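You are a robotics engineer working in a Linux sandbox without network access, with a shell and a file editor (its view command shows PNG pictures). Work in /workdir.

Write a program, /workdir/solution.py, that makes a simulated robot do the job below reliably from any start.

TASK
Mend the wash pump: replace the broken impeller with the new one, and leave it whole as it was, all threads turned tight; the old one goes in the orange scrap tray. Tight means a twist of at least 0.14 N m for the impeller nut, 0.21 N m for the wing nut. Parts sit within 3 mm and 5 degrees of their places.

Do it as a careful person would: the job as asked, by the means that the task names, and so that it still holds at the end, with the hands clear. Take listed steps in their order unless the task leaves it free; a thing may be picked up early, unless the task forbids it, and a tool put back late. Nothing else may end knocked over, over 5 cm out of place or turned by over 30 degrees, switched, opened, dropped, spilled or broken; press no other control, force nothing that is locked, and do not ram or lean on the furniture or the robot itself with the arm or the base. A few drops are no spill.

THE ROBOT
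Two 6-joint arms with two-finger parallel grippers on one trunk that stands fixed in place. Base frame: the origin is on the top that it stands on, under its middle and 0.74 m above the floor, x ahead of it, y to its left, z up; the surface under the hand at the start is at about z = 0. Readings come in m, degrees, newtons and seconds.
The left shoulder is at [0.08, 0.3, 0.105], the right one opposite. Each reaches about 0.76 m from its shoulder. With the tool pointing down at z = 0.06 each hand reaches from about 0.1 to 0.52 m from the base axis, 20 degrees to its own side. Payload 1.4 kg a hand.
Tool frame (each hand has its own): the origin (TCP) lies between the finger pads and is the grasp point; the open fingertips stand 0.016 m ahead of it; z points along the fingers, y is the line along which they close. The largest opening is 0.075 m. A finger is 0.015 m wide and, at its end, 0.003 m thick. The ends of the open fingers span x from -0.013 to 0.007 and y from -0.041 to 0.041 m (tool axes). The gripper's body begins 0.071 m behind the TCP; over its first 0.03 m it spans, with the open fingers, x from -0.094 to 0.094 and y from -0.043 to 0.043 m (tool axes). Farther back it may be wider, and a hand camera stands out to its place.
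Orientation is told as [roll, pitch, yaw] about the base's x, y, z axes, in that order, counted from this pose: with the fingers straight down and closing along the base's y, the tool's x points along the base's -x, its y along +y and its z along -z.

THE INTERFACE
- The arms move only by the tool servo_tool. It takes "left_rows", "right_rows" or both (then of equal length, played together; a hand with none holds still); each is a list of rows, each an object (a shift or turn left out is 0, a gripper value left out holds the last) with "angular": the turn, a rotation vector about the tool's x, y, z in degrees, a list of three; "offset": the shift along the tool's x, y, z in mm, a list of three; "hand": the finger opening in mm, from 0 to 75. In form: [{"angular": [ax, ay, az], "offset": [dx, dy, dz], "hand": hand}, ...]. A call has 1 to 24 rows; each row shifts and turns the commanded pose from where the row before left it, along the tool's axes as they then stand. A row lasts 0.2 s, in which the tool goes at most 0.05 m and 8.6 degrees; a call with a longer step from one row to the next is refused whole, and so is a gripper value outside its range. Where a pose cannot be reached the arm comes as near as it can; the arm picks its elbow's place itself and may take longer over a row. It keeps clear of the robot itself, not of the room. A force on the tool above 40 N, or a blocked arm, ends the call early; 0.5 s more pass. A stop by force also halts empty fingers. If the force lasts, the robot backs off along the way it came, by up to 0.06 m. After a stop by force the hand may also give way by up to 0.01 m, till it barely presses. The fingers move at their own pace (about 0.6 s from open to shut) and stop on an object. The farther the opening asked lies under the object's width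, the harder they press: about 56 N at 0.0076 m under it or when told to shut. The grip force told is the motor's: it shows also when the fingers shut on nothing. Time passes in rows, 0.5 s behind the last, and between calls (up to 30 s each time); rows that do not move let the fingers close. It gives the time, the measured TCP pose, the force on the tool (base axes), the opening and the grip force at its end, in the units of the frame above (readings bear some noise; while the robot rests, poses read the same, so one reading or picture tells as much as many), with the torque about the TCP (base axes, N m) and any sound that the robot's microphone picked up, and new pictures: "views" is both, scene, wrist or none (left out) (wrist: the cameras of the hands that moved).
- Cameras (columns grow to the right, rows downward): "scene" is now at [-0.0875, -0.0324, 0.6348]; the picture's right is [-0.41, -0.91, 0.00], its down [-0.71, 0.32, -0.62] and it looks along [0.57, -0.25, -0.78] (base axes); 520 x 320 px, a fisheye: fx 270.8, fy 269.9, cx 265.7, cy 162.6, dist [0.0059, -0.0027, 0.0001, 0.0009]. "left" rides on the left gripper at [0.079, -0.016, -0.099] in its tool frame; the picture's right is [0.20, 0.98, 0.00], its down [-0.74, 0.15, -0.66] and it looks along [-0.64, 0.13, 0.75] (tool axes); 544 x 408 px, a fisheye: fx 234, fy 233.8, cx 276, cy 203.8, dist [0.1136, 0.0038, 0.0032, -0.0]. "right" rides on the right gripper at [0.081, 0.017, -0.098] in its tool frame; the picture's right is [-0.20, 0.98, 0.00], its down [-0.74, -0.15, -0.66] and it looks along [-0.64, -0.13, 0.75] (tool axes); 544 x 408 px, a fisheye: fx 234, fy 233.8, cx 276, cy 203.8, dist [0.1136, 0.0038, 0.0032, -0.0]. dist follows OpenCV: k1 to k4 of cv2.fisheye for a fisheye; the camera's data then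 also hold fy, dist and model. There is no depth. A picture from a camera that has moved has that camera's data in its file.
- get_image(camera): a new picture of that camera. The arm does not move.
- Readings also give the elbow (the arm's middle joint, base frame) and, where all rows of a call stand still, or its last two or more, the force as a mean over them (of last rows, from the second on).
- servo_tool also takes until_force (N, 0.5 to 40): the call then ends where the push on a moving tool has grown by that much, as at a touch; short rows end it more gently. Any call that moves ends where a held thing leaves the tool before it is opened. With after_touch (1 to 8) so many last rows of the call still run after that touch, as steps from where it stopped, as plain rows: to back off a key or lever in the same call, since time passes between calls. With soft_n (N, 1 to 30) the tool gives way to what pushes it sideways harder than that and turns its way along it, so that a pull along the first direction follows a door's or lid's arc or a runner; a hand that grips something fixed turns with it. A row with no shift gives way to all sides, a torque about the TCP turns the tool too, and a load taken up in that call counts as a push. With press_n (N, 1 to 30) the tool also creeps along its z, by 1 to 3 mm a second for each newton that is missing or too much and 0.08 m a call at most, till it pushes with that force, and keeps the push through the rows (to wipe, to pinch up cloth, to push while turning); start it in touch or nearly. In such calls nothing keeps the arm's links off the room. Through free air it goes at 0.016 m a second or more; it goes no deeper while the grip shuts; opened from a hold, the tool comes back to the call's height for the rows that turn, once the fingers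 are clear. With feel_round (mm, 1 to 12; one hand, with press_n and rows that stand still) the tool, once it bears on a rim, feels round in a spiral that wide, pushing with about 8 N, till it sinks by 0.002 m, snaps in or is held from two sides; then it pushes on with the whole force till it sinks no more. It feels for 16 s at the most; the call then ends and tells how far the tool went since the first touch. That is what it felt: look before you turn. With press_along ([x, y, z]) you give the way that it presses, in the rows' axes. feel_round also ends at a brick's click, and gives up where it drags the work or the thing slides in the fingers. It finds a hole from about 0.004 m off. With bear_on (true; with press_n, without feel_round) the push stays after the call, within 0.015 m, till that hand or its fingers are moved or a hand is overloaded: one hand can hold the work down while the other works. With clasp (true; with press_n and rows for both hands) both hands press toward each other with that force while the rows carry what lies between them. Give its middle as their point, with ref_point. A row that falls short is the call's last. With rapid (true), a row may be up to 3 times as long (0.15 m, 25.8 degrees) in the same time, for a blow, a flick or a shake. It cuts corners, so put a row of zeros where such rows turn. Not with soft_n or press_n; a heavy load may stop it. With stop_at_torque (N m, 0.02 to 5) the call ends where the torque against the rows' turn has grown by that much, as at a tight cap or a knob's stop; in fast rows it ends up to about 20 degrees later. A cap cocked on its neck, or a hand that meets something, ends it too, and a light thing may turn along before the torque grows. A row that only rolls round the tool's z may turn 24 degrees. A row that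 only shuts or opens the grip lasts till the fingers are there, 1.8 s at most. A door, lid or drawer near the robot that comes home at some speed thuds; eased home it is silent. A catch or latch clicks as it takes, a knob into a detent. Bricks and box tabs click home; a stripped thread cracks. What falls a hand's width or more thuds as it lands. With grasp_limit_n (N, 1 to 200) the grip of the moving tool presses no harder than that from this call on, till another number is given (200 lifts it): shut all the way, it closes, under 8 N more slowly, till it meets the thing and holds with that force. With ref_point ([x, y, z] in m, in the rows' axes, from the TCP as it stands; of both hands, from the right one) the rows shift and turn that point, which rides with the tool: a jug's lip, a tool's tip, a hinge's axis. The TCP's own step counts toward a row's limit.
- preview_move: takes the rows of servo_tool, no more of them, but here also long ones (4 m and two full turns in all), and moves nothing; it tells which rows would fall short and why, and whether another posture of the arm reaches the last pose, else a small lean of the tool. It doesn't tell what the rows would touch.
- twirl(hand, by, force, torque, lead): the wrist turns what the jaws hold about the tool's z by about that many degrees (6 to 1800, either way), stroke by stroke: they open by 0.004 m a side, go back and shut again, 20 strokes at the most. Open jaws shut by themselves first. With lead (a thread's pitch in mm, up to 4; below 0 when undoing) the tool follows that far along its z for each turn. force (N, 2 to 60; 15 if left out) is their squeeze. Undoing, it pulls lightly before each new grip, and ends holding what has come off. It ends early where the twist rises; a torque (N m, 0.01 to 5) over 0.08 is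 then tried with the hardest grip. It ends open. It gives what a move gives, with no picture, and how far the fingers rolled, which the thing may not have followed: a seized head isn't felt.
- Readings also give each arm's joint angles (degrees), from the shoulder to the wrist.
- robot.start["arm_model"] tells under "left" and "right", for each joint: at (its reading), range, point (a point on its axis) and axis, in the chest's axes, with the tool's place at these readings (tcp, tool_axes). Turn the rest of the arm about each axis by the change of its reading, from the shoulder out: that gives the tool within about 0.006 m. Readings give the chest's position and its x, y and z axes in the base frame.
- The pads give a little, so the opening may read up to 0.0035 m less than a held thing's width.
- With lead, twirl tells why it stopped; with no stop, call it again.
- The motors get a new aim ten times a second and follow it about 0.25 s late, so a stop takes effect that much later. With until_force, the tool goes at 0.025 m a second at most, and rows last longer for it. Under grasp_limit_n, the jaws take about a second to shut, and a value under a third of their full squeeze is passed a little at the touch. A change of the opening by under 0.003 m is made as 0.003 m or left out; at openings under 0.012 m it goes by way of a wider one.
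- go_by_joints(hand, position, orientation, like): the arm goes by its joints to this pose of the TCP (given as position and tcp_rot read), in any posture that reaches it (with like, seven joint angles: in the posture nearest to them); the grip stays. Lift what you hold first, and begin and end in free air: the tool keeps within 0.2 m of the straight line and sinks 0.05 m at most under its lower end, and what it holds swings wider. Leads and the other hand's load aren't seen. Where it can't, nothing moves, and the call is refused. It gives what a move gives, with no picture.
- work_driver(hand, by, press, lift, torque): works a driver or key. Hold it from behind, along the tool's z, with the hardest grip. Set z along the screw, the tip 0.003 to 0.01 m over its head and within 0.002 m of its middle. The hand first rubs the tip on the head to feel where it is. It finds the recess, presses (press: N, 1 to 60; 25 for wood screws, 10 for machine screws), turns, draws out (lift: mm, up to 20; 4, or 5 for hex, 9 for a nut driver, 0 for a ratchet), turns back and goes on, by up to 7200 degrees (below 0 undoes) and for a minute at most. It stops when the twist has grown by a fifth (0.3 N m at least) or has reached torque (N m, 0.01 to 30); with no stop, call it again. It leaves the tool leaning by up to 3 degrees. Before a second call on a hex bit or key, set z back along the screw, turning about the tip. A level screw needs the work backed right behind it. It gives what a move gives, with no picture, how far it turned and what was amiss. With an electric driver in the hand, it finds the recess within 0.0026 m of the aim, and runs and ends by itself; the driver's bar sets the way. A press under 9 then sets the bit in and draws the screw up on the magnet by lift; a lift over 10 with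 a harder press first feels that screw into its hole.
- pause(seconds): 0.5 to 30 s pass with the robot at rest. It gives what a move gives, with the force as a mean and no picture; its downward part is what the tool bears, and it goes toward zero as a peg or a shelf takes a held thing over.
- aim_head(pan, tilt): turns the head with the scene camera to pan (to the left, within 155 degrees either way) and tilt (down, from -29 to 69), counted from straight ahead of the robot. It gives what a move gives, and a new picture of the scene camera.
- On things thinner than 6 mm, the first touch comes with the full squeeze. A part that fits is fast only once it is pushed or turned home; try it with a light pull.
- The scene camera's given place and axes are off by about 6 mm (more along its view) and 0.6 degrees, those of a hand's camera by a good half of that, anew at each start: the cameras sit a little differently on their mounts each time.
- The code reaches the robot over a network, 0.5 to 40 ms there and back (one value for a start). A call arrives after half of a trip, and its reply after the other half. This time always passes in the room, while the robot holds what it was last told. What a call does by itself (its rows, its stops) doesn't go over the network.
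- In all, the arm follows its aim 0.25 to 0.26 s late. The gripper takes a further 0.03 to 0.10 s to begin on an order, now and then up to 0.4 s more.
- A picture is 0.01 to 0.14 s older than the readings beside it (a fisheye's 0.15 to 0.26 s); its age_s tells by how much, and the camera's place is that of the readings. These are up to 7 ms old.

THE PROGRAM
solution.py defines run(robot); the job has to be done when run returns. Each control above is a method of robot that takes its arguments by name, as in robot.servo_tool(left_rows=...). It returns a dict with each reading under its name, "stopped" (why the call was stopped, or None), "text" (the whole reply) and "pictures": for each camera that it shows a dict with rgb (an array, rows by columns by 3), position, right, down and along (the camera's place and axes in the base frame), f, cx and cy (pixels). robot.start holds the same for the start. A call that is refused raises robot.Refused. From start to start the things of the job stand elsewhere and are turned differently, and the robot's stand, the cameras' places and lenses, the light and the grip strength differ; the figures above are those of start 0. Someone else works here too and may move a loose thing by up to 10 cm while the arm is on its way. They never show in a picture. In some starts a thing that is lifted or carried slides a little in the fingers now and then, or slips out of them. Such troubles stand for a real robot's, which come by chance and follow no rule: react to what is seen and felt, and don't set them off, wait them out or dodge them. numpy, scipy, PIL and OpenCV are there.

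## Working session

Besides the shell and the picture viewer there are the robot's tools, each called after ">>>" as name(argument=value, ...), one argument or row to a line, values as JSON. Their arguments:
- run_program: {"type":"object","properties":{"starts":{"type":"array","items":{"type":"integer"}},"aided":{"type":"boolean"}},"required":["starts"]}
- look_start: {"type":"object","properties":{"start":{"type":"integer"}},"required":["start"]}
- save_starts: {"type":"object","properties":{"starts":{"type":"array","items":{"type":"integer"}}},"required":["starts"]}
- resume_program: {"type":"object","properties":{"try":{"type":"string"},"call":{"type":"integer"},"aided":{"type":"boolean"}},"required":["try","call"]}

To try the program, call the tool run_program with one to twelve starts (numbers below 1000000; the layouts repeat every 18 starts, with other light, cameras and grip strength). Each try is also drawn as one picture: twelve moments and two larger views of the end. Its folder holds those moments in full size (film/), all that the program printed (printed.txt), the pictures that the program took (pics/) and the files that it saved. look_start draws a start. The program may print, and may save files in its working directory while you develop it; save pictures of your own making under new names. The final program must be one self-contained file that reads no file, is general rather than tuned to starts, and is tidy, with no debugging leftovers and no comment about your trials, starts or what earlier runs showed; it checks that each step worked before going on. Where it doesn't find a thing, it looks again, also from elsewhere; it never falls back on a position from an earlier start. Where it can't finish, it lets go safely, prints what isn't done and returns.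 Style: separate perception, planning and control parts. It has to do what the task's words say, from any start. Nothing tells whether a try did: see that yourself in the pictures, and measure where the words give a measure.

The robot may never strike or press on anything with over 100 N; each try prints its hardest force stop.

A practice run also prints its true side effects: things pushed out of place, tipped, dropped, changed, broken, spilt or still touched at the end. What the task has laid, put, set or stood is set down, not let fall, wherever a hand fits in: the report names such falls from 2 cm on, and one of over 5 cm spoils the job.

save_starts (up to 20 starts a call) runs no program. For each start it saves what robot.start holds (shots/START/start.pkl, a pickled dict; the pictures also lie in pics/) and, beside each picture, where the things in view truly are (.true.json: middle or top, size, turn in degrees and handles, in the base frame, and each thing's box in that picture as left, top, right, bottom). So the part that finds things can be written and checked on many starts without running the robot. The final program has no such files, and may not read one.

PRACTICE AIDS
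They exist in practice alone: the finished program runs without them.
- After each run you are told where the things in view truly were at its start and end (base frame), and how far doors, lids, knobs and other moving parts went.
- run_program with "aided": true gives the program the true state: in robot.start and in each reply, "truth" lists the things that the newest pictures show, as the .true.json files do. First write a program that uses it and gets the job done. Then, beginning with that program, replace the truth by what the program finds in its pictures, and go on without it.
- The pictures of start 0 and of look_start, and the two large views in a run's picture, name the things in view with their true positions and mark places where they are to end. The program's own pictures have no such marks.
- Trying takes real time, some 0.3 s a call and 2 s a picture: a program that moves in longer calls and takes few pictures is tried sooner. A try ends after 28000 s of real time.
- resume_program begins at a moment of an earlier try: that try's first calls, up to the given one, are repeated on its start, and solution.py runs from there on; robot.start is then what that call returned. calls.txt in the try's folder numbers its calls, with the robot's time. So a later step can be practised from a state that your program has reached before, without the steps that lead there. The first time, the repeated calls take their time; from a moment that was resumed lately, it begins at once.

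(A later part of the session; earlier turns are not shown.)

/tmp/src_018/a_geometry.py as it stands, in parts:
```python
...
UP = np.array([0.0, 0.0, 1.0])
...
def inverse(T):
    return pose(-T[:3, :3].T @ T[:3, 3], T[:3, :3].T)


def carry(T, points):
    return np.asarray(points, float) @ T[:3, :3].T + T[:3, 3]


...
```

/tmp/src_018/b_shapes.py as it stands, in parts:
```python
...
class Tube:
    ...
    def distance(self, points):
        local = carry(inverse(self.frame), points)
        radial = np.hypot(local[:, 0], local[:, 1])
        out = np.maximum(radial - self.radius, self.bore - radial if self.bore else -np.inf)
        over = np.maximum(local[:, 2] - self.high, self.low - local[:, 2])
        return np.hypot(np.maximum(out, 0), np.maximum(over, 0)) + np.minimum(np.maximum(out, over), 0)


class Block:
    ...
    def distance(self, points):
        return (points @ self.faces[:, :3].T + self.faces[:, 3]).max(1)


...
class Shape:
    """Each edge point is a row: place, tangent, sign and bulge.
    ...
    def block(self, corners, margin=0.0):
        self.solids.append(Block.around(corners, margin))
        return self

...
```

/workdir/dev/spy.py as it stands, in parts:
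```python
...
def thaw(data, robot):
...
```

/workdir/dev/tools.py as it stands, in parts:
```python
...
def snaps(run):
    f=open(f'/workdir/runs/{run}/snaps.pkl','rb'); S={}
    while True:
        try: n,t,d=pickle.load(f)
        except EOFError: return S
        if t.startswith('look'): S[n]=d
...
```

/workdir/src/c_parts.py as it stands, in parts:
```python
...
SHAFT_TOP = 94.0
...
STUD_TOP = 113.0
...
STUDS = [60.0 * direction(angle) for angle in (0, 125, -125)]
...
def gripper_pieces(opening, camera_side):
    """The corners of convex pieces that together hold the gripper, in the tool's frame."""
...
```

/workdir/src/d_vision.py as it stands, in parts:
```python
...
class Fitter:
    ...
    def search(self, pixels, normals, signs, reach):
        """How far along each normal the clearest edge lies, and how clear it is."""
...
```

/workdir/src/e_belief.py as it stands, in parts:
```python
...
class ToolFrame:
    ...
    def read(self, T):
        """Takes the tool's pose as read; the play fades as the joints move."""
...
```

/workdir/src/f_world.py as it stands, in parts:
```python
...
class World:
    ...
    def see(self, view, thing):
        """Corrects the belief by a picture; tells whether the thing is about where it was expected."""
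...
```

```bash
cd /workdir && ls runs/026_start111 && for s in $(seq 100 111); do echo -n "$s: "; python3 - <<EOF
import re
L=open('runs/026_start$s/trace.txt').read().split('\n'); step=None; last={}
for l in L:
    m=re.match(r'====== step (\d+)',l)
    if m: step=int(m[1])
    m=re.match(r'\s+felt (\S+)',l)
    if m: last[step]=(m[1],unw)
    m=re.search(r'unwound (\S+)',l)
    if m: unw=m[1]
print(last)
EOF
done; cat dev/tc.sh dev/tr.sh; grep -n "TROUBLE" runs/026_*/trace.txt
```

```text
calls.txt
film
film.png
log.pkl
pics
printed.txt
snaps.pkl
solution.py
trace.txt
100: {10: ('0.265', '-0.089'), 13: ('0.375', '-0.116'), 14: ('0.343', '-0.116'), 15: ('0.365', '-0.116')}
101: {10: ('0.305', '-0.088'), 13: ('0.393', '-0.131'), 14: ('0.390', '-0.121'), 15: ('0.372', '-0.171')}
102: {10: ('0.338', '-0.083'), 13: ('0.390', '-0.117'), 14: ('0.370', '-0.115'), 15: ('0.360', '-0.113')}
103: {10: ('0.268', '-0.081'), 13: ('0.370', '-0.122'), 14: ('0.363', '-0.121'), 15: ('0.360', '-0.110')}
104: {10: ('0.290', '-0.081'), 13: ('0.365', '-0.126'), 14: ('0.358', '-0.120'), 15: ('0.343', '-0.114')}
105: {10: ('0.277', '-0.097'), 13: ('0.427', '-0.130'), 14: ('0.383', '-0.120'), 15: ('0.335', '-0.105')}
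106: {10: ('0.260', '-0.102'), 13: ('0.387', '-0.123'), 14: ('0.360', '-0.125'), 15: ('0.365', '-0.114')}
107: {10: ('0.268', '-0.128'), 13: ('0.390', '-0.117'), 14: ('0.363', '-0.118'), 15: ('0.360', '-0.116')}
108: {10: ('0.280', '-0.072'), 13: ('0.355', '-0.123'), 14: ('0.350', '-0.126'), 15: ('0.335', '-0.104')}
109: {10: ('0.285', '-0.091'), 13: ('0.345', '-0.112'), 14: ('0.370', '-0.120'), 15: ('0.360', '-0.120')}
110: {10: ('0.307', '-0.130'), 13: ('0.375', '-0.123'), 14: ('0.393', '-0.125'), 15: ('0.340', '-0.112')}
111: {10: ('0.272', '-0.090'), 13: ('0.357', '-0.122'), 14: ('0.330', '-0.397'), 15: ('0.362', '-0.098')}
#!/bin/bash
# tc.sh run from_call to_call [width]: a compact trace
awk -v a=$2 -v b=$3 '/^#[0-9]+ /{n=substr($1,2)+0} n>=a&&n<=b' /workdir/runs/$1/trace.txt | grep -v "stopped in row" | sed -E "s/  +/ /g; s/\[ /[/g; s/ \]/]/g; s/\. / /g; s/\.\]/]/g; s/-0([] ])/0\1/g; s/'rapid': True,? ?//; s/'//g; s/\{\}//; s/stop_at_torque/ST/; s/until_force/UF/; s/ col 1.00//; s/ sd\[.*//; s/ \[[0-9]+\] / /; s/ q4 [0-9]+//; s/(lag\[[^]]*\])\[[^]]*\]/\1/; s/ \/ ([0-9.]+) n[0-9]+ d\[[^]]*\]/ \/\1/" | awk '/^ (at|twist) /{printf "%s",$0; next} {printf "\n%s",$0} END{print ""}' | cut -c1-${4:-260}
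#!/bin/bash
# tr.sh run from_step to_step [width]
awk "/====== step $2 /{p=1} /====== step $3 /{p=0} p" /workdir/runs/$1/trace.txt | sed 's/  */ /g; s/\[ /[/g; s/ \]/]/g; s/\. / /g; s/\.\]/]/g; s/-0 /0 /g' | cut -c1-${4:-230}
runs/026_start105/trace.txt:451:!!!!!! TROUBLE <run_path>.Trouble: the fingers have met something beside the new impeller
runs/026_start111/trace.txt:452:!!!!!! TROUBLE <run_path>.Trouble: the new impeller is not where it was
```

View /workdir/runs/026_start111/film.png

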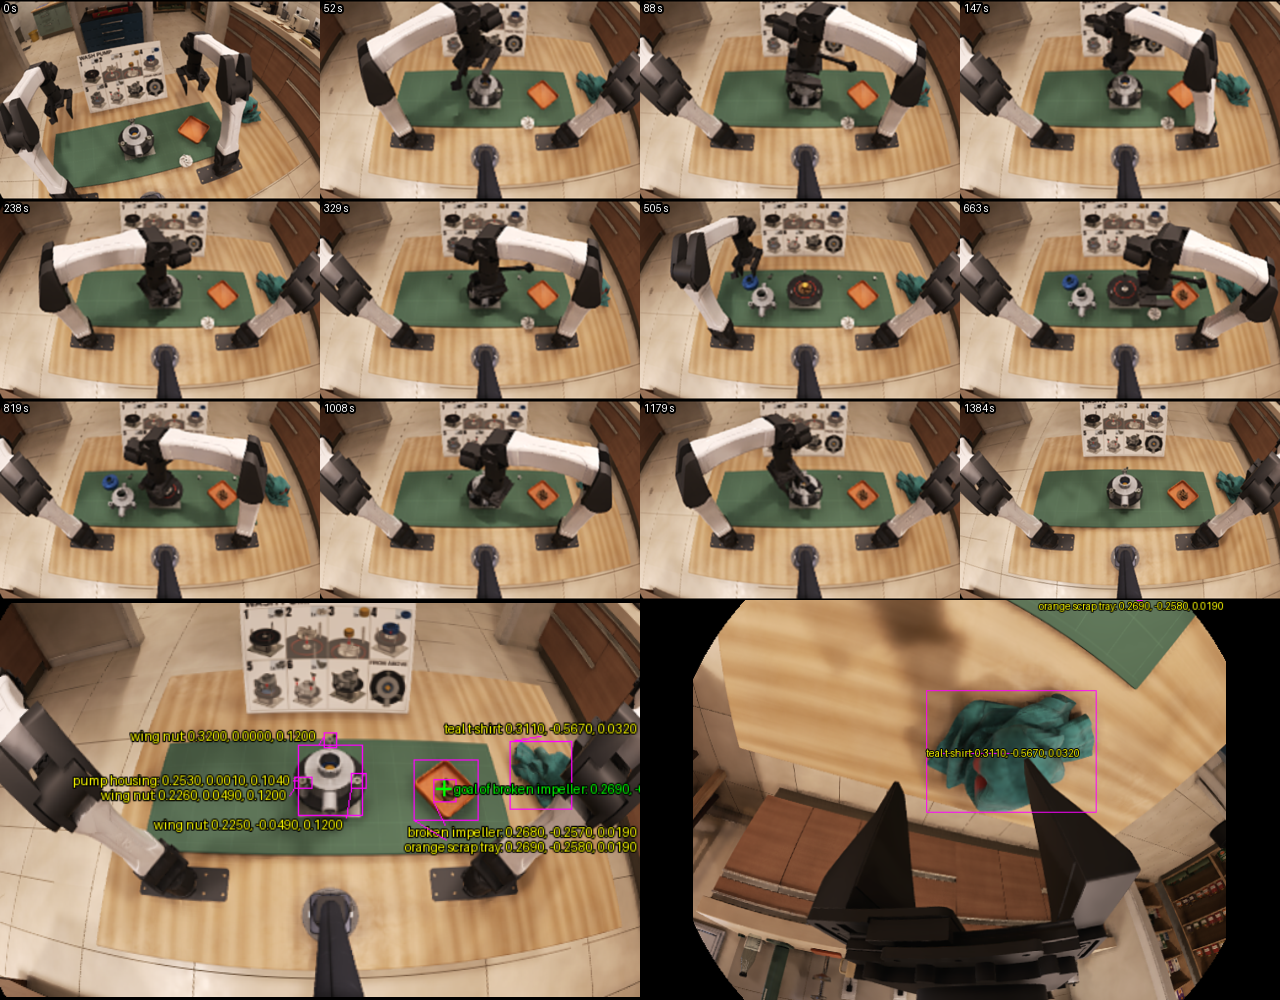

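```bash
cd /workdir && grep -n "====== step" runs/026_start111/trace.txt | sed -n '10,19p'; echo; awk '/====== step 9 /{p=1} /====== step 10 /{p=0} p' runs/026_start111/trace.txt | head -30 | sed 's/  */ /g' | cut -c1-220; echo; echo ---- 105; awk '/====== step 9 /{p=1} /====== step 10 /{p=0} p' runs/026_start105/trace.txt | head -32 | sed 's/  */ /g' | cut -c1-220
```

```text
446:====== step 9 fit the new impeller at call 346 t 647 cpu 44
503:====== step 10 fit the impeller nut at call 384 t 699 cpu 49
606:====== step 11 fit the guide ring at call 452 t 831 cpu 53
648:====== step 12 fit the housing at call 483 t 876 cpu 56
691:====== step 13 fit the wing nut at call 513 t 919 cpu 60
802:====== step 14 fit the wing nut at call 586 t 1066 cpu 66
917:====== step 15 fit the wing nut at call 664 t 1222 cpu 72
1022:====== step 16 check the scrap tray at call 735 t 1372 cpu 78
1029:====== step 17 take the hands away at call 741 t 1380 cpu 79

====== step 9 fit the new impeller at call 346 t 647 cpu 44
 plan new impeller -> on_pump: right yaw 12 pitch -0 0.2s
#348 [651] r 13r [70.0] p[ 142. -177.1 57.8] yaw 11.7 lean 0.3 lag[-0.2 0.7 -0.8][-0.1 0. -0.1] F[-0. 0. 0.7] T[ 0. -0.02 -0.01] o 69.8 g 0 q4 64
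 see@349 new impeller NO 0.12 n104 d[ 0.9 -1.1 -1.7 -0.4 -0. 0. ] / 0.12 n104 d[ 0.4 -1.6 -0.2 -0.8 0.2 0. ] col 0.00 sd[ 1.4 1.3 2.7 2. 1.9 10. ] 0.2s
 at [ 141.5 -176.4 7.9] yaw 0.0 tilt 0.4 
 search@349 new impeller NO [] at [ 141.5 -176.4 7.9] yaw 0.0 tilt 0.4 0.3s 
!!!!!! TROUBLE <run_path>.Trouble: the new impeller is not where it was
#350 [653] r 3r [75.0] p[ 141.7 -177.3 57.4] yaw 11.7 lean 0.3 lag[ 0.1 0.9 -0.4][-0.1 0. -0.1] F[-0. -0.2 0.8] T[-0.01 0.03 -0.01] o 74.7 g 0 q4 64
#351 [656] r 8r {'until_force': 15} p[ 142.4 -175.7 105.7] yaw 11.8 lean 0.3 lag[-0.7 -0.6 1.2][-0.1 0.1 -0.2] F[ 0.1 0.1 -1.2] T[0.01 0.02 0.03] o 74.7 g 0 q4 76
#353 [659] r 9r [75.0] p[ 154.3 -158.3 129.7] yaw 56.2 lean 0.5 lag[-0.7 0.2 0.4][-0.3 0.4 0.4] F[-0.9 -1.5 -1.2] T[-0.02 -0.02 -0.01] o 74.7 g 0 q4 79
 search@354 new impeller ok [0.86] at [ 181.6 -122.5 6.8] yaw 0.0 tilt 0.7 0.5s 
#356 [663] r 9r [75.0] p[ 175.4 -131.3 160.4] yaw -269.8 lean 0.4 lag[ 0.6 0.5 -0.4][-0.1 0.2 0.4] F[-0.7 -1.4 -1.1] T[ 0.02 0.02 -0.04] o 74.7 g 0 q4 85
 see@357 motor ok 0.73 n171 d[-1. -0.7 -0.7 -0.1 0.1 0.1] / 0.74 n172 d[-1. -0.9 -0.6 -0.1 0.1 0. ] col 1.00 sd[1. 1. 0.6 0.2 0.2 0.3] 0.2s
 at [258.4 -0.9 8. ] yaw 0.4 tilt 0.0 
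 see@357 new impeller ok 0.26 n51 d[0.1 0.4 2.3 0.3 0.1 0. ] / 0.61 n15 d[ 5.3 -14.4 -3.2 0.1 -0.8 -0. ] col 1.00 sd[0.7 0.8 1.5 1. 1. 1. ] 0.2s
 at [263.9 -15.2 74.7] yaw 0.4 tilt 0.8 offseat [ 5.34 -14.33 -3.22] 
 search@357 new impeller ok [0.89] [] at [ 181.9 -121.8 7. ] yaw -0.0 tilt 0.3 0.4s 
 plan new impeller -> on_pump: right yaw -49 pitch -0 0.2s
#359 [670] r 22r [70.0] p[ 180.6 -122.9 55.9] yaw -49.1 lean 0.1 lag[ 0.7 0.6 -0.2][ 0. -0.1 -0.3] F[1.3 1.1 0.5] T[0.02 0.02 0.04] o 69.8 g 0 q4 62
 see@360 new impeller ok 0.82 n104 d[-0. -1.5 0.5 -0.8 0.2 -0. ] / 0.85 n104 d[ 0.2 -2. -0.3 -1.2 0.2 -0. ] col 1.00 sd[ 0.9 0.9 1.1 0.9 0.9 10. ] 0.2s
 at [ 182.1 -122.4 7.7] yaw -0.0 tilt 0.5 
#361 [672] r 6r {'until_force': 15} p[ 181.2 -122.9 28.4] yaw -49.2 lean 0.3 lag[ 0.8 0.4 -1.2][-0.3 -0.2 -0.2] F[-0.3 0.3 0.9] T[0.01 0. 0. ] o 69.8 g 0 q4 55
 see@362 new impeller ok 0.67 n104 d[ 0.5 -0.1 0.3 0. -0.1 -0. ] / 0.72 n104 d[ 0.9 -1.1 -1. -0.5 0. -0. ] col 1.00 sd[ 0.5 0.5 0.5 0.4 0.4 10. ] 0.2s
 at [ 182.2 -122.7 7.8] yaw 0.0 tilt 0.5 
#363 [674] r 4r p[ 182.6 -122.7 25.1] yaw -49.5 lean 0.6 lag[-0.4 0.1 -0.7][ 0.1 -0.1 0.1] trim[ 1.1 0.5 0. -0.3 -0.1 -0.1] F[-0.3 -0.4 0.8] T[0.03 0. 0.02] o 69.8 g 0 q4 55
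#364 [675] r 3r p[ 182.8 -122.5 23.7] yaw -49.6 lean 0.6 lag[-0.6 -0.1 0.6][ 0.1 -0.1 0.2] trim[ 0.7 0.6 -0.7 -0.1 -0.2 -0.1] F[0.8 0.7 0.7] T[ 0.01 0.01 -0.03] o 69.8 g 0 q4 54
#365 [676] r 3r p[ 182.1 -122.2 23.9] yaw -49.2 lean 0.7 lag[ 0.1 -0.3 0.5][ 0.1 0.1 -0.2] trim[ 0.1 0.5 -0.1 0. -0.2 0.1] F[ 1.6 0.8 -0.1] T[0.01 0.01 0. ] o 69.8 g 0 q4 54
#366 [678] r 3r [48.4] p[ 182.7 -122.5 23.8] yaw -49.5 lean 0.7 lag[-0.5 -0.1 0.6][0.1 0.1 0.1] trim[ 0.1 0.5 -0.1 0. -0.2 0.1] F[-0.1 0.2 0.2] T[ 0.02 0. -0.01] o 53.0 g 30 q4 54
#367 [679] r 5r {'until_force': 15} p[ 182.9 -122.6 32.9] yaw -49.5 lean 0.7 lag[-0.7 -0. 1.5][0.1 0.1 0.1] trim[ 0.1 0.5 -0.1 0. -0.2 0.1] F[-0.2 -0.2 -0.9] T[ 0. -0.01 0.01] o 53.0 g 30 q4 57
#368 [681] r 4r {'until_force': 15} p[ 182.8 -122.5 47.7] yaw -49.5 lean 0.7 lag[-0.5 -0.1 1.7][0.1 0.1 0.1] trim[ 0.1 0.5 -0.1 0. -0.2 0.1] F[-0.4 -0.5 -1.5] T[ 0. -0.01 -0.02] o 53.0 g 30 q4 60

---- 105
====== step 9 fit the new impeller at call 345 t 645 cpu 42
 plan new impeller -> on_pump: right yaw 28 pitch -0 0.1s
#347 [650] r 14r [70.0] p[140.6 -27.3 56.3] yaw 28.3 lean 0.7 lag[0.9 0.1 0.5][-0.2 -0.2 0. ] F[-0.2 -0.4 1. ] T[ 0.01 0.02 -0.02] o 70.0 g 0 q4 61
 see@348 new impeller ok 0.85 n104 d[-1.6 2.5 0.2 0.9 0.2 0. ] / 0.85 n104 d[-1.6 2.5 0.2 0.9 0.2 -0. ] col 1.00 sd[ 1.3 1.2 2.6 2.3 2. 10. ] 0.2s
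 at [140.6 -26.9 7.8] yaw 0.0 tilt 0.7 
 ! 349 stopped in row 3 (right hand): the force on the tool changed by as much as was asked; the commanded pose now lies on the row's line, as far along as the tool go
#349 [651] r 6r {'until_force': 15} p[142.6 -30.1 46.3] yaw 28.3 lean 1.7 lag[0. 0. 0.][0. 0. 0.] F[-0.8 -1.8 0.7] T[-0.01 -0.02 -0.01] o 70.0 g 0 q4 58
!!!!!! TROUBLE <run_path>.Trouble: the fingers have met something beside the new impeller
#350 [654] r 8r {'until_force': 15} p[143. -27.1 96.4] yaw 28.3 lean 1.4 lag[-0.4 -2.8 -0.1][-0.1 -0.3 -0. ] F[-0.6 -1.9 -1. ] T[ 0. -0.04 0.01] o 70.0 g 0 q4 70
 plan new impeller -> on_pump: left yaw -76 pitch -0 0.3s
#353 [661] r 25r p[ 208.3 -511.7 184.3] yaw -55.2 lean 5.0 lag[ 0.7 -0.6 0.6][ 0.2 -0.2 0.2] F[ 0.6 -1.4 1. ] T[-0.01 -0.01 0. ] o 70.0 g 0 q4 85
#356 [669] l 29r [70.0] p[140.3 -27.3 56.6] yaw -75.9 lean 0.7 lag[0.2 0.4 0.2][ 0.1 0. -0.2] F[-0.3 -0.2 0.5] T[0.05 0.01 0.05] o 70.0 g 0 q4 63
 see@357 new impeller ok 0.77 n104 d[-0.6 -2.1 1.7 -0.8 0.3 -0. ] / 0.79 n104 d[-0.6 -2.1 1.8 -1.3 0.2 -0. ] col 1.00 sd[ 1. 1.1 0.8 0.6 0.5 10. ] 0.2s
 at [139.4 -27.1 8.4] yaw -0.0 tilt 0.6 
#358 [672] l 6r {'until_force': 15} p[139.5 -27.1 29.3] yaw -76.1 lean 0.9 lag[-0.2 -0. -1.1][-0.3 0.4 -0.1] F[-0.5 1. 1.1] T[ 0.05 0.02 -0.04] o 70.0 g 0 q4 57
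 see@359 new impeller ok 0.72 n104 d[-0.3 -0.6 0.1 -0.3 0.1 -0. ] / 0.73 n104 d[-0.4 -0.7 -0.1 -0.6 0.4 -0. ] col 1.00 sd[ 0.4 0.6 0.5 0.4 0.4 10. ] 0.2s
 at [139.3 -27.1 8.4] yaw 0.0 tilt 0.7 
#360 [673] l 4r p[139. -26.2 25.6] yaw -76.1 lean 0.7 lag[ 0.2 -0.9 -0.6][-0.2 0.1 -0.1] trim[-0.7 0.2 0. -0.2 0.3 -0.1] F[ 0.3 -0.8 0. ] T[ 0.02 -0.03 0.01] o 70.0 g 0 q4 56
#361 [674] l 3r p[139.3 -26.4 24.6] yaw -75.9 lean 0.7 lag[-0.2 -0.7 0.4][-0.1 -0.1 -0.3] trim[-0.5 -0.6 -0.6 -0.4 0.4 -0.1] F[-0.4 -2.4 2. ] T[ 0.06 -0.08 0.03] o 70.0 g 0 q4 56
#362 [675] l 3r p[139.1 -26.5 24.7] yaw -76.1 lean 0.6 lag[ 0.1 -0.6 0.3][-0.1 -0.1 -0.1] trim[-0.7 -1.3 -0.2 -0.4 0.3 -0.4] F[-0.5 -0.6 0.6] T[0.04 0. 0.03] o 70.0 g 0 q4 56
#363 [677] l 3r [48.4] p[139.4 -26.3 24.7] yaw -76.4 lean 0.6 lag[-0.3 -0.8 0.3][-0.1 -0.1 0.2] trim[-0.7 -1.3 -0.2 -0.4 0.3 -0.4] F[ 0.3 -0.4 0.6] T[ 0.02 -0.01 -0.02] o 51.9 g 33 q4 56
#364 [678] l 5r {'until_force': 15} p[139. -28.3 33.4] yaw -76.5 lean 1.1 lag[0.3 1.3 1.5][0.4 0. 0.3] trim[-0.7 -1.3 -0.2 -0.4 0.3 -0.4] F[ 0.3 -0.3 -1.5] T[-0.06 -0.04 0. ] o 51.9 g 32 q4 57
#365 [680] l 4r {'until_force': 15} p[138.9 -28.1 47.6] yaw -76.5 lean 0.9 lag[0.3 1. 2.4][ 0.3 -0.2 0.3] trim[-0.7 -1.3 -0.2 -0.4 0.3 -0.4] F[ 0.3 -0.2 -1.4] T[ 0. -0.02 -0.01] o 51.9 g 32 q4 60
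 see@366 new impeller ok 0.64 n89 d[ 0.2 -0.7 1.5 0.5 -0.3 0. ] / 0.75 n90 d[-0. 0.4 2.9 0.8 -1.4 -0.1] col 1.00 sd[0.3 0.7 0.7 1.5 0.9 1. ] 0.1s
 at [139.8 -28.7 33.7] yaw -0.1 tilt 1.6 inhand [-0.2 0.1 12.9] 
#368 [685] l 17r p[262.2 49.1 147.5] yaw -21.5 lean 1.4 lag[-2. 0. -0.8][-0.3 0.2 0.1] F[-0.3 0.2 0.3] T[-0.01 0.02 0. ] o 51.9 g 32 q4 80
 see@369 motor ok 0.76 n226 d[ 0.4 -0.1 -0.1 -0.1 0. -0. ] / 0.76 n226 d[ 0.4 -0.1 -0.1 -0.1 0.1 -0. ] col 1.00 sd[0.9 0.9 0.4 0.2 0.2 0.3] 0.2s
 at [260.6 48.9 8. ] yaw 0.2 tilt 0.1 
 see@369 new impeller ok 0.74 n89 d[ 0.1 -0.1 -0.2 -0.1 -0.4 0. ] / 0.75 n89 d[ 0.2 -0.3 -0.3 -0.1 -0.9 0. ] col 1.00 sd[0.3 0.4 0.5 0.5 0.6 3.2] 0.1s
 at [262.7 49.1 133.7] yaw 54.8 tilt 0.7 offseat [ 2.05 -0.06 55.68] inhand [-0.4 0.1 13. ] 
#371 [687] l 3r p[260.2 49.9 122.9] yaw -21.4 lean 1.6 lag[ 0.2 -0.3 0.8][-0.5 -0. -0. ] F[ 1.2 -1.5 0.2] T[ 0.05 -0.01 0.01] o 51.9 g 32 q4 75
 see@372 motor ok 0.74 n243 d[-0.2 -0.4 0.3 -0.1 0. 0.1] / 0.75 n243 d[-0.3 -0.5 0.3 -0.2 0.1 0. ] col 1.00 sd[0.5 0.5 0.3 0.1 0.1 0.2] 0.2s
```

```bash
cd /workdir && a=$(grep "====== step 14" runs/026_start111/trace.txt | sed -E 's/.*at call ([0-9]+).*/\1/'); b=$(grep "====== step 15" runs/026_start111/trace.txt | sed -E 's/.*at call ([0-9]+).*/\1/'); dev/tc.sh 026_start111 $((a+10)) $b 200
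```

```text
#596 l 3r p[362.5 157.7 26.9] yaw -64.2 lean 1.9 lag[1.3 -1.5 0.4] trim[-0.5 0.1 0 -0.2 0 -0.3] F[0.7 -0.6 -0.2] T[0.03 0.01 0.01] o 42.2 g 0
#597 l 3r p[364.4 155.9 27.9] yaw -64.2 lean 2.1 lag[-0.6 0.2 -0.5] trim[0.8 -1.4 0.4 -0.4 0 -0.2] F[-2.3 1.2 -0.1] T[0.03 -0.01 0.02] o 42.2 g 0
#598 l 3r p[363.8 156 27.1] yaw -64.3 lean 2.1 lag[0 0.1 0.3] trim[0.1 -1.2 -0.2 -0.4 0.1 -0.1] F[0.6 -0.2 0.2] T[0.05 -0.04 0.01] o 42.2 g 0
#599 l 3r [8.9] p[363.6 156.3 26.9] yaw -64.2 lean 2.2 lag[0.2 -0.2 0.5] trim[0.1 -1.2 -0.2 -0.4 0.1 -0.1] F[1.8 -1.1 0.1] T[0.03 0.03 0.01] o 13.0 g 33
#600 l 5r {UF: 8} p[364.4 156 35] yaw -64.1 lean 2.4 lag[-0.6 0.1 2.5] trim[0.1 -1.2 -0.2 -0.4 0.1 -0.1] F[0.4 -0.1 -1.4] T[0.03 -0.01 -0.01] o 13.0 g 33
#601 l 4r {UF: 15} p[364.6 155.7 50.8] yaw -64.2 lean 2.4 lag[-0.8 0.5 1.7] trim[0.1 -1.2 -0.2 -0.4 0.1 -0.1] F[-0.4 0.3 -1.3] T[0.01 -0.05 -0.01] o 13.0 g 33
 see@602 wing nut ok 0.66 n66 d[0.2 0 -0.1 0 0.1 1.9] /0.66 at [365.3 154.3 31.1] yaw 135.7 tilt 0.4 inhand [0.1 0 15.9] 
#604 l 23r p[221.4 48.5 152.5] yaw 32.6 lean 3.2 lag[1.8 0.1 -0.1] F[0.7 0.1 0.8] T[0.02 0 -0.02] o 13.0 g 34
 see@605 motor ok 0.74 n356 d[-0.4 -0.9 -0.7 0.1 0 -0.4] /0.75 at [258.1 -1.5 8] yaw -0.1 tilt 0.0 
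 see@605 wing nut ok 0.62 n66 d[0 0 0.1 0 -0.1 -0.2] /0.64 at [221.9 48 133.6] yaw -127.5 tilt 2.6 offseat [-1.9 0.2 23.69] inhand [0.1 0 15.9] 
#607 l 3r p[222.7 47.6 148.8] yaw 32.7 lean 2.5 lag[0.5 0.3 -0.5] F[-0.4 0.6 0] T[-0.02 -0.02 0] o 13.0 g 33
 see@608 motor ok 0.74 n348 d[0.3 0.2 -0.1 0 0 -0.1] /0.75 at [258.3 -1.4 8] yaw -0.1 tilt 0.0 
 see@608 wing nut ok 0.72 n66 d[0.1 -0.1 0.1 -0.2 -0.1 -0.1] /0.72 at [223.1 47.5 129.6] yaw -127.5 tilt 1.6 offseat [-0.92 -0.49 19.67] inhand [0.2 0 15.8] 
#609 l 4r p[223.9 47.6 145.5] yaw 32.8 lean 2.5 lag[-0.3 0.2 -0.2] trim[0.5 0 -0.4 0.3 -0.1 0.2] F[-1.4 1.9 -1.2] T[-0.05 -0.01 -0.04] o 13.0 g 34
#610 l 3r p[224.2 48.3 144.1] yaw 33.1 lean 2.2 lag[-0.5 -0.5 -0.4] trim[0.3 0.2 -0.4 0.5 0.2 0.4] F[-0.6 0.4 -0.1] T[0 -0.02 0] o 13.0 g 33
#611 l 3r p[223.3 48.5 142.3] yaw 33.2 lean 2.2 lag[0.4 -0.7 0] trim[-0.1 -0.2 -0.4 0.4 0.1 0.2] F[-0.6 0.3 -0.5] T[0 0 -0.02] o 13.0 g 33
#612 l 3r p[223.5 47.8 141.9] yaw 33.0 lean 2.4 lag[0.1 -0.1 -0.3] trim[0.2 -0.8 -0.4 0.2 -0.1 0.1] F[1 -0.6 0.9] T[-0.01 0.01 -0.01] o 13.0 g 33
#613 l 5r {UF: 9} p[223.9 47 138.5] yaw 33.0 lean 2.5 lag[-0.3 0.7 -1.3] trim[0.3 -0.9 -0.4 -0.1 -0.1 0.2] F[1.6 -1.3 3.2] T[0.01 0.06 0.02] o 13.0 g 33
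#614 l 6r {UF: 9} p[224.5 47.4 135.6] yaw 33.0 lean 2.8 lag[0 0 0] F[-0.4 1.7 -1.4] T[-0.04 -0.04 0.02] o 13.0 g 33
#615 l 2r p[224.5 47.4 135.7] yaw 33.0 lean 2.8 lag[0 0 -0.1] F[-0.6 1.3 -1.5] T[-0.05 -0.04 0.02] o 13.0 g 33
 see@616 motor ok 0.75 n320 d[0.1 -0.1 0.4 0 0 -0.1] /0.75 at [258.4 -1.4 8] yaw -0.2 tilt 0.0 
 see@616 wing nut ok 0.70 n66 d[-0.1 0 0 0.1 0 0] /0.72 at [225.2 47.7 116.1] yaw -127.1 tilt 0.6 offseat [1.06 -0.22 6.15] inhand [0.2 0 15.8] 
#617 l 17r {ST: 0.09} p[224.1 48.2 133.9] yaw -146.8 lean 2.4 lag[0.5 -0.4 -0.2] F[1.4 -1 -0.7] T[0 0.02 0.06] o 13.0 g 33 twist -90.2 unwound 5.500 
#618 l 10r [42.0] p[222.9 47.3 136.1] yaw 32.4 lean 1.5 lag[0.9 0.4 -1] F[0.2 -2.1 1] T[-0.01 0.03 -0.01] o 42.2 g 0
#619 l 18r [10.4]{ST: 0.09} p[226 49.8 135.1] yaw -146.6 lean 1.3 lag[-1.7 -1.6 -1.4] trim[0 0 -0.4 0 0 0] F[2.6 -1.7 1.5] T[0.09 0.12 0.07] o 13.3 g 22 twist -90.0 unwound 5.000 
#620 l 11r [42.0] p[223.6 46.1 135.2] yaw 32.9 lean 1.5 lag[0.2 1.6 -0.6] trim[0 0 -0.4 0 0 0] F[0.9 -0.3 0.4] T[-0.03 0 0.01] o 42.5 g 0
 see@621 motor ok 0.74 n312 d[1.5 1.2 -0.3 0.1 -0.1 0] /0.74 at [259.1 -1 8] yaw -0.3 tilt 0.0 
#622 l 3r p[223.2 48.6 135] yaw 32.9 lean 1.9 lag[1.4 -0.4 -0.4] trim[0.3 1.1 -0.6 0.2 -0.3 0.1] F[-1 0.5 -0.9] T[0.04 0.04 0.01] o 42.5 g 0
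#623 l 18r [10.4]{ST: 0.09} p[225.6 49 134] yaw -146.4 lean 2.0 lag[0.1 0 -0.8] trim[0 0 -0.6 0 0 0] F[1.4 -2.4 1.9] T[0.04 -0.1 0.02] o 13.3 g 22 twist -89.9 unwound 4.500 
#624 l 10r [42.0] p[224.2 46.4 134] yaw 32.8 lean 1.6 lag[0.4 1.8 0.2] trim[0 0 -0.6 0 0 0] F[1.2 -0.9 0.8] T[-0.03 -0.04 -0.03] o 42.2 g 0
#625 l 10r [10.4]{ST: 0.09} p[226.2 49.6 134.4] yaw -146.4 lean 1.6 lag[-1 -1 -0.8] trim[0 0 -0.6 0 0 0] F[0.8 1.9 0.2] T[-0.03 -0.03 0.06] o 13.3 g 22 twist -90.0 unwound 4.000 
#626 l 10r [42.0] p[224.8 46.7 133.5] yaw 32.7 lean 1.5 lag[-0.2 1.5 0.2] trim[0 0 -0.6 0 0 0] F[0.7 -2.6 0.9] T[-0.06 -0.02 -0.04] o 42.5 g 0
#627 l 10r [10.4]{ST: 0.09} p[225.7 49.2 133.9] yaw -146.6 lean 2.0 lag[-0.5 -0.6 -0.7] trim[0 0 -0.5 0 0 0] F[1.8 -1.1 1.6] T[0.05 0.02 0.04] o 13.3 g 22 twist -90.0 unwound 3.500 
#628 l 10r [42.0] p[224.5 46.3 132.8] yaw 32.4 lean 1.4 lag[0.1 1.9 0.3] trim[0 0 -0.5 0 0 0] F[0.9 -1.4 0.2] T[-0.02 0 -0.02] o 42.2 g 0
#629 l 10r [10.4]{ST: 0.09} p[225.4 49 132.5] yaw -146.2 lean 2.1 lag[-0.2 -0.4 0] trim[0 0 -0.4 0 0 0] F[1.6 -2.4 0.4] T[-0.04 -0.01 0.06] o 13.3 g 23 twist -90.0 unwound 3.000 
#630 l 11r [42.0] p[224.7 46.4 132.7] yaw 32.7 lean 1.5 lag[-0.1 1.8 0] trim[0 0 -0.4 0 0 0] F[1.3 -1.1 0.4] T[-0.02 -0.01 -0.04] o 42.5 g 0
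 see@631 motor ok 0.75 n310 d[0.6 0.5 -0.1 0.1 0 0] /0.75 at [259.4 -0.8 8] yaw -0.3 tilt 0.0 
#632 l 3r p[224.3 48.1 132.7] yaw 32.9 lean 1.9 lag[0.6 0.3 0] trim[0 1.2 -0.4 0.3 -0.2 0.3] F[1.5 -2 0.6] T[-0.03 -0.01 0.02] o 42.5 g 0
#633 l 10r [10.4]{ST: 0.09} p[225.1 48.9 132.8] yaw -146.3 lean 2.0 lag[0.6 0.1 -0.8] trim[0 0 -0.4 0 0 0] F[0.8 0.6 1.5] T[-0.03 0.02 0.04] o 13.3 g 22 twist -90.0 unwound 2.500 
#634 l 10r [42.0] p[224.8 46.1 132.5] yaw 32.6 lean 1.5 lag[0.1 2.3 -0.3] trim[0 0 -0.4 0 0 0] F[0.7 -0.3 0.9] T[0.02 0.02 -0.01] o 42.2 g 0
#635 l 10r [10.4]{ST: 0.09} p[225.9 49.3 132] yaw -146.2 lean 1.7 lag[-0.4 -0.5 -0.4] trim[0 0 -0.5 0 0 0] F[1.9 -0.3 1.5] T[-0.03 0.04 0.07] o 13.3 g 22 twist -90.0 unwound 2.000 
#636 l 10r [42.0] p[224.2 47.2 131.3] yaw 32.7 lean 1.5 lag[0.7 1.3 0.3] trim[0 0 -0.5 0 0 0] F[1.6 -1.7 1.7] T[-0.02 0.01 -0.05] o 42.5 g 0
#637 l 10r [10.4]{ST: 0.09} p[225.6 48.9 130.6] yaw -146.3 lean 2.1 lag[0 -0.1 0.5] trim[0 0 -0.4 0 0 0] F[1.1 -2.1 -0.7] T[0.05 0.01 0.04] o 13.3 g 22 twist -90.0 unwound 1.500 
#638 l 10r [42.0] p[224.2 45.8 131.3] yaw 32.8 lean 1.6 lag[0.7 2.6 -0.1] trim[0 0 -0.4 0 0 0] F[1.3 -1.4 0.6] T[-0.01 0.02 0.03] o 42.2 g 0
#639 l 10r [10.4]{ST: 0.09} p[226.1 49.4 130.4] yaw -146.6 lean 1.8 lag[-0.6 -0.6 0.2] trim[0 0 -0.4 0 0 0] F[3.2 -1 0.1] T[-0.01 0.07 0.04] o 13.3 g 22 twist -90.0 unwound 1.000 
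#640 l 11r [42.0] p[224.4 46.2 130.3] yaw 32.5 lean 1.5 lag[0.5 2.2 0.3] trim[0 0 -0.4 0 0 0] F[1.2 -1 0.7] T[0.02 0.02 0] o 42.5 g 0
 see@641 motor ok 0.74 n300 d[0.3 0.5 -0.2 0.1 0 0] /0.74 at [259.5 -0.7 8] yaw -0.3 tilt 0.0 
#642 l 3r p[224.5 48.1 130.1] yaw 32.9 lean 1.9 lag[0.5 0.4 0.5] trim[0.6 1.4 -0.3 0.2 -0.3 0.4] F[-0.3 0.2 -0.3] T[-0.02 0 0] o 42.5 g 0
#643 l 10r [10.4]{ST: 0.09} p[224.9 48.4 129.8] yaw -146.6 lean 2.2 lag[0.9 0.7 0.2] trim[0 0 -0.3 0 0 0] F[2.8 -2.4 1.3] T[0.08 0.1 0.03] o 13.3 g 22 twist -90.0 unwound 0.500 
#644 l 10r [42.0] p[225.2 46 129.6] yaw 32.6 lean 1.5 lag[-0.2 2.6 0.5] trim[0 0 -0.3 0 0 0] F[0.5 -1.6 0.2] T[0 -0.02 0.01] o 42.2 g 0
#645 l 18r [10.4]{ST: 0.09} p[226.2 49.4 129.2] yaw -146.4 lean 1.9 lag[-0.5 -0.5 0.3] trim[0 0 -0.1 0 0 0] F[1.1 -2.2 -0.6] T[0.04 -0.05 0.04] o 13.3 g 22 twist -90.0 unwound 0.000 
#646 l 10r [42.0] p[224.6 46.1 130] yaw 32.6 lean 1.6 lag[0.4 2.4 -0.3] trim[0 0 -0.1 0 0 0] F[-0.9 0.3 0.1] T[0.03 -0.03 0.01] o 42.5 g 0
#647 l 18r [10.4]{ST: 0.09} p[224.5 49.9 129.4] yaw -73.5 lean 2.0 lag[0 0 0] F[-0.7 1.5 -0.2] T[0.07 0.01 -0.1] o 13.3 g 22 twist -16.5 unwound -0.296 STOPPED 
#648 l 4r [0.0] p[224.1 49.2 129.5] yaw -81.2 lean 1.9 lag[1.3 -0.1 0] F[0.4 -1.1 0.6] T[0.08 -0.03 0.12] o 13.0 g 50 twist -26.5 unwound -0.324 
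#649 l 1r p[224.1 49.2 129.5] yaw -81.3 lean 1.9 lag[1.3 -0.1 0] F[0.9 -1 1] T[0.08 0 0.07] o 13.0 g 50
 felt 0.095 twist -26.5 pump [] 
#650 l 3r  p[224.2 49.4 129.6] yaw -91.0 lean 1.7 lag[1.2 -0.3 -0.1] F[2.8 -2.6 2.7] T[0.07 0.24 0.25] o 13.0 g 50 twist -36.5 unwound -0.351 
#651 l 1r p[224.2 49.4 129.5] yaw -91.2 lean 1.7 lag[1.2 -0.3 0] F[2.1 -1.8 1.5] T[-0.01 0.09 0.13] o 13.0 g 50
#652 l 1r p[224.3 49.4 129.5] yaw -91.3 lean 1.7 lag[1.1 -0.3 0] F[2 -1.4 1.5] T[-0.02 0.07 0.14] o 13.0 g 50
#653 l 1r p[224.2 49.4 129.5] yaw -91.4 lean 1.7 lag[1.1 -0.3 0] F[2.1 -1.4 1.4] T[-0.04 0.08 0.19] o 13.0 g 50
 felt 0.177 twist -36.5 pump [] 
#654 l 3r  p[224 49.3 129.4] yaw -100.6 lean 1.8 lag[1.4 -0.2 0.1] F[2.2 0.1 0.7] T[-0.21 0.18 0.3] o 13.0 g 50 twist -46.5 unwound -0.379 
#655 l 1r p[224 49.3 129.4] yaw -100.8 lean 1.7 lag[1.4 -0.2 0.1] F[2.4 -0.3 0.4] T[-0.23 0.12 0.26] o 13.0 g 50
#656 l 1r p[224 49.3 129.4] yaw -100.9 lean 1.7 lag[1.4 -0.2 0.1] F[2.1 -0.7 0.7] T[-0.1 0.12 0.3] o 13.0 g 50
#657 l 1r p[224 49.3 129.4] yaw -101.1 lean 1.8 lag[1.4 -0.2 0.1] F[2.2 -0.4 0.4] T[-0.1 0.09 0.26] o 13.0 g 50
 felt 0.280 twist -46.5 pump [] 
#658 l 3r  p[224.2 49.4 129.3] yaw -106.5 lean 1.7 lag[1.3 -0.3 0.1] F[2.7 -0.7 1.2] T[-0.07 0.08 0.41] o 13.3 g 50 twist -53.0 unwound -0.397 
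#659 l 1r p[224.2 49.4 129.3] yaw -106.8 lean 1.7 lag[1.3 -0.3 0.1] F[2.2 -1.6 1.2] T[-0.11 0.11 0.32] o 13.3 g 50
#660 l 1r p[224.2 49.4 129.3] yaw -107.0 lean 1.7 lag[1.3 -0.3 0.1] F[1.9 -1.3 0.6] T[0 0.14 0.32] o 13.3 g 50
#661 l 1r p[224.3 49.4 129.3] yaw -107.1 lean 1.7 lag[1.2 -0.3 0.1] F[1.9 -0.9 0.8] T[-0.06 0.05 0.27] o 13.3 g 50
 felt 0.330 twist -53.0 pump [] 
#662 l 3r [42.0] p[225.2 48.6 129.5] yaw -108.7 lean 1.9 lag[0.3 0.5 0] F[0.7 -0.4 0] T[0.02 0.01 0.01] o 42.2 g 0
#663 l 6r {UF: 15} p[224.4 48 164.5] yaw -109.2 lean 4.9 lag[0.8 1.6 1.5] F[0.1 0.1 -1.3] T[-0.01 0.04 -0.01] o 42.2 g 0
 see@664 motor ok 0.71 n263 d[-0.7 -1.2 0.3 -0.1 0 -0.2] /0.72 at [259.2 -0.9 8] yaw -0.4 tilt 0.0 
 see@664 wing nut ok 0.63 n101 d[0 0.2 0.5 0 0 5.1] /0.65 at [225 48.5 110.4] yaw 94.8 tilt 0.0 offseat [-0.03 0 0.5] 
====== step 15 fit the wing nut at call 664 t 1222 cpu 72
 plan wing nut -> on_pump: right yaw -13 pitch 8 0.1s
```

```bash
cd /workdir && cat > /tmp/cnt.py <<'EOF'
import re,glob,collections,numpy as np
D=collections.defaultdict(list)
for f in sorted(glob.glob('/workdir/runs/026_*/trace.txt')+glob.glob('/workdir/runs/018_*/trace.txt')+glob.glob('/workdir/runs/019_*/trace.txt')):
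    L=open(f).read().split('\n')
    for i,l in enumerate(L):
        m=re.match(r'\s+see@(\d+) (.*?) (ok|NO) (\S+) n(\d+) d\[(.*?)\] / (\S+) n(\d+) d\[(.*?)\] col (\S+)',l)
        if not m: continue
        a,b=float(m[4]),float(m[7]); moved=b>max(a+.1,.44); s,n=(b,int(m[8])) if moved else (a,int(m[5]))
        where='held' if 'inhand' in L[i+1] else 'pump' if 'offseat' in L[i+1] else 'free'
        D[m[2],where,m[3]].append((n,s,moved,n/max(1,int(m[5])),f.split('/')[3],m[1]))
for k in sorted(D):
    a=sorted(D[k]); print(k,len(a),'n',[x[0] for x in a[:5]],'median',a[len(a)//2][0],'s min',min(x[1] for x in a),'moved',sum(x[2] for x in a),'ratio min',round(min(x[3] for x in a),2),a[0][4:])
EOF
python3 /tmp/cnt.py
cat > /tmp/pins.py <<'EOF'
"""the exact room between the gripper's solids and the pins, at every logged reading"""
import os; os.environ['OMP_NUM_THREADS']='1'
import sys,re; sys.path.insert(0,'/workdir/dev'); from tools import *
G=env(); globals().update(G)
for run in sys.argv[1:]:
    S=snaps(run); worst=[]
    for n,d in S.items():
        job=thaw(d,None); w=job.world
        if w.pump.lost: continue
        pins=carry(w.pump.place,[s+STUD_TOP*UP for s in STUDS]+[SHAFT_TOP*UP])
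        for h in job.arms.hands:
            sh=Shape()
            for p in gripper_pieces(int(h.opening),h.tool.camera_side)[4:]: sh.block(p)
            worst.append((round(float(sh.distance(carry(inverse(h.place),pins)).min()),1),n,job.done))
    print(run,sorted(worst)[:3])
EOF
python3 /tmp/pins.py $(ls runs | grep -E '^(026|018)_')
```

```text
('guide ring', 'free', 'ok') 69 n [137, 138, 138, 138, 138] median 149 s min 0.83 moved 0 ratio min 1.0 ('018_start27', '447')
('guide ring', 'held', 'ok') 132 n [117, 117, 119, 119, 119] median 122 s min 0.67 moved 2 ratio min 1.0 ('026_start103', '264')
('guide ring', 'pump', 'ok') 24 n [147, 148, 148, 148, 149] median 150 s min 0.86 moved 0 ratio min 1.0 ('019_start20', '506')
('housing', 'free', 'ok') 72 n [202, 203, 205, 212, 236] median 266 s min 0.77 moved 0 ratio min 1.0 ('026_start108', '480')
('housing', 'held', 'ok') 132 n [206, 206, 207, 207, 208] median 216 s min 0.65 moved 1 ratio min 1.0 ('018_start28', '493')
('housing', 'pump', 'ok') 22 n [247, 251, 252, 254, 255] median 280 s min 0.75 moved 0 ratio min 1.0 ('026_start102', '496')
('impeller nut', 'free', 'NO') 1 n [91] median 91 s min 0.02 moved 0 ratio min 1.0 ('026_start107', '375')
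('impeller nut', 'free', 'ok') 70 n [90, 90, 90, 91, 91] median 91 s min 0.58 moved 1 ratio min 1.0 ('026_start104', '372')
('impeller nut', 'held', 'ok') 132 n [44, 44, 45, 45, 45] median 47 s min 0.56 moved 5 ratio min 1.0 ('018_start35', '399')
('impeller nut', 'pump', 'NO') 1 n [0] median 0 s min 0.0 moved 0 ratio min 0.0 ('019_start20', '321')
('impeller nut', 'pump', 'ok') 24 n [91, 91, 91, 91, 91] median 91 s min 0.46 moved 2 ratio min 1.0 ('019_start20', '318')
('motor', 'free', 'ok') 1698 n [40, 81, 88, 89, 89] median 274 s min 0.54 moved 0 ratio min 1.0 ('019_start20', '321')
('new impeller', 'free', 'NO') 2 n [104, 104] median 104 s min 0.08 moved 0 ratio min 1.0 ('026_start110', '357')
('new impeller', 'free', 'ok') 51 n [104, 104, 104, 104, 104] median 104 s min 0.64 moved 0 ratio min 1.0 ('026_start101', '345')
('new impeller', 'held', 'ok') 89 n [81, 81, 81, 82, 82] median 90 s min 0.6 moved 1 ratio min 1.0 ('026_start105', '378')
('new impeller', 'pump', 'NO') 1 n [61] median 61 s min 0.17 moved 0 ratio min 1.0 ('019_start34', '394')
('new impeller', 'pump', 'ok') 23 n [15, 95, 95, 95, 95] median 96 s min 0.61 moved 1 ratio min 0.29 ('026_start111', '357')
('old impeller', 'free', 'ok') 45 n [97, 98, 98, 104, 104] median 104 s min 0.71 moved 0 ratio min 1.0 ('019_start20', '352')
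('old impeller', 'held', 'ok') 45 n [88, 89, 89, 89, 89] median 90 s min 0.69 moved 0 ratio min 1.0 ('019_start34', '365')
('old impeller', 'pump', 'ok') 2 n [95, 96] median 96 s min 0.69 moved 0 ratio min 1.0 ('019_start34', '347')
('scrap tray', 'free', 'ok') 42 n [80, 80, 81, 81, 82] median 88 s min 0.62 moved 9 ratio min 1.0 ('026_start108', '338')
('wing nut', 'free', 'ok') 195 n [85, 85, 86, 86, 86] median 98 s min 0.57 moved 0 ratio min 1.0 ('018_start28', '649')
('wing nut', 'held', 'ok') 377 n [39, 40, 43, 44, 44] median 58 s min 0.51 moved 1 ratio min 0.98 ('018_start68', '100')
('wing nut', 'pump', 'NO') 6 n [10, 84, 88, 89, 90] median 89 s min 0.11 moved 0 ratio min 1.0 ('019_start34', '718')
('wing nut', 'pump', 'ok') 76 n [15, 48, 77, 82, 86] median 91 s min 0.21 moved 13 ratio min 0.42 ('019_start20', '697')
018_start26 [(29.8, 353, 9), (30.2, 345, 9), (30.3, 367, 9)]
018_start27 [(19.9, 345, 9), (21.1, 354, 9), (21.5, 347, 9)]
018_start28 [(19.8, 472, 12), (20.8, 354, 9), (21.1, 347, 9)]
018_start29 [(20.6, 353, 9), (20.9, 344, 9), (21.4, 346, 9)]
018_start35 [(12.6, 355, 9), (14.3, 349, 9), (17.1, 347, 9)]
018_start48 [(11.0, 353, 9), (12.1, 348, 9), (16.1, 346, 9)]
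018_start51 [(19.5, 349, 9), (20.8, 351, 9), (21.5, 358, 9)]
018_start68 [(30.3, 368, 9), (32.7, 478, 12), (34.0, 347, 9)]
026_start100 [(26.6, 361, 9), (28.4, 355, 9), (29.4, 353, 9)]
026_start101 [(19.3, 343, 9), (19.4, 352, 9), (20.1, 345, 9)]
026_start102 [(12.1, 356, 9), (12.5, 350, 9), (13.1, 348, 9)]
026_start103 [(11.8, 363, 9), (12.0, 356, 9), (19.4, 354, 9)]
026_start104 [(26.6, 363, 9), (33.6, 343, 9), (33.8, 467, 12)]
026_start105 [(-5.0, 348, 9), (22.7, 366, 9), (22.8, 357, 9)]
026_start106 [(24.5, 466, 12), (30.6, 358, 9), (32.6, 340, 9)]
026_start107 [(12.0, 353, 9), (13.0, 346, 9), (20.1, 344, 9)]
026_start108 [(21.6, 356, 9), (22.5, 349, 9), (22.6, 347, 9)]
026_start109 [(30.1, 368, 9), (35.3, 481, 12), (36.8, 329, 8)]
026_start110 [(22.6, 274, 6), (23.2, 267, 6), (23.6, 467, 11)]
026_start111 [(17.9, 360, 9), (18.3, 362, 9), (18.3, 369, 9)]
```

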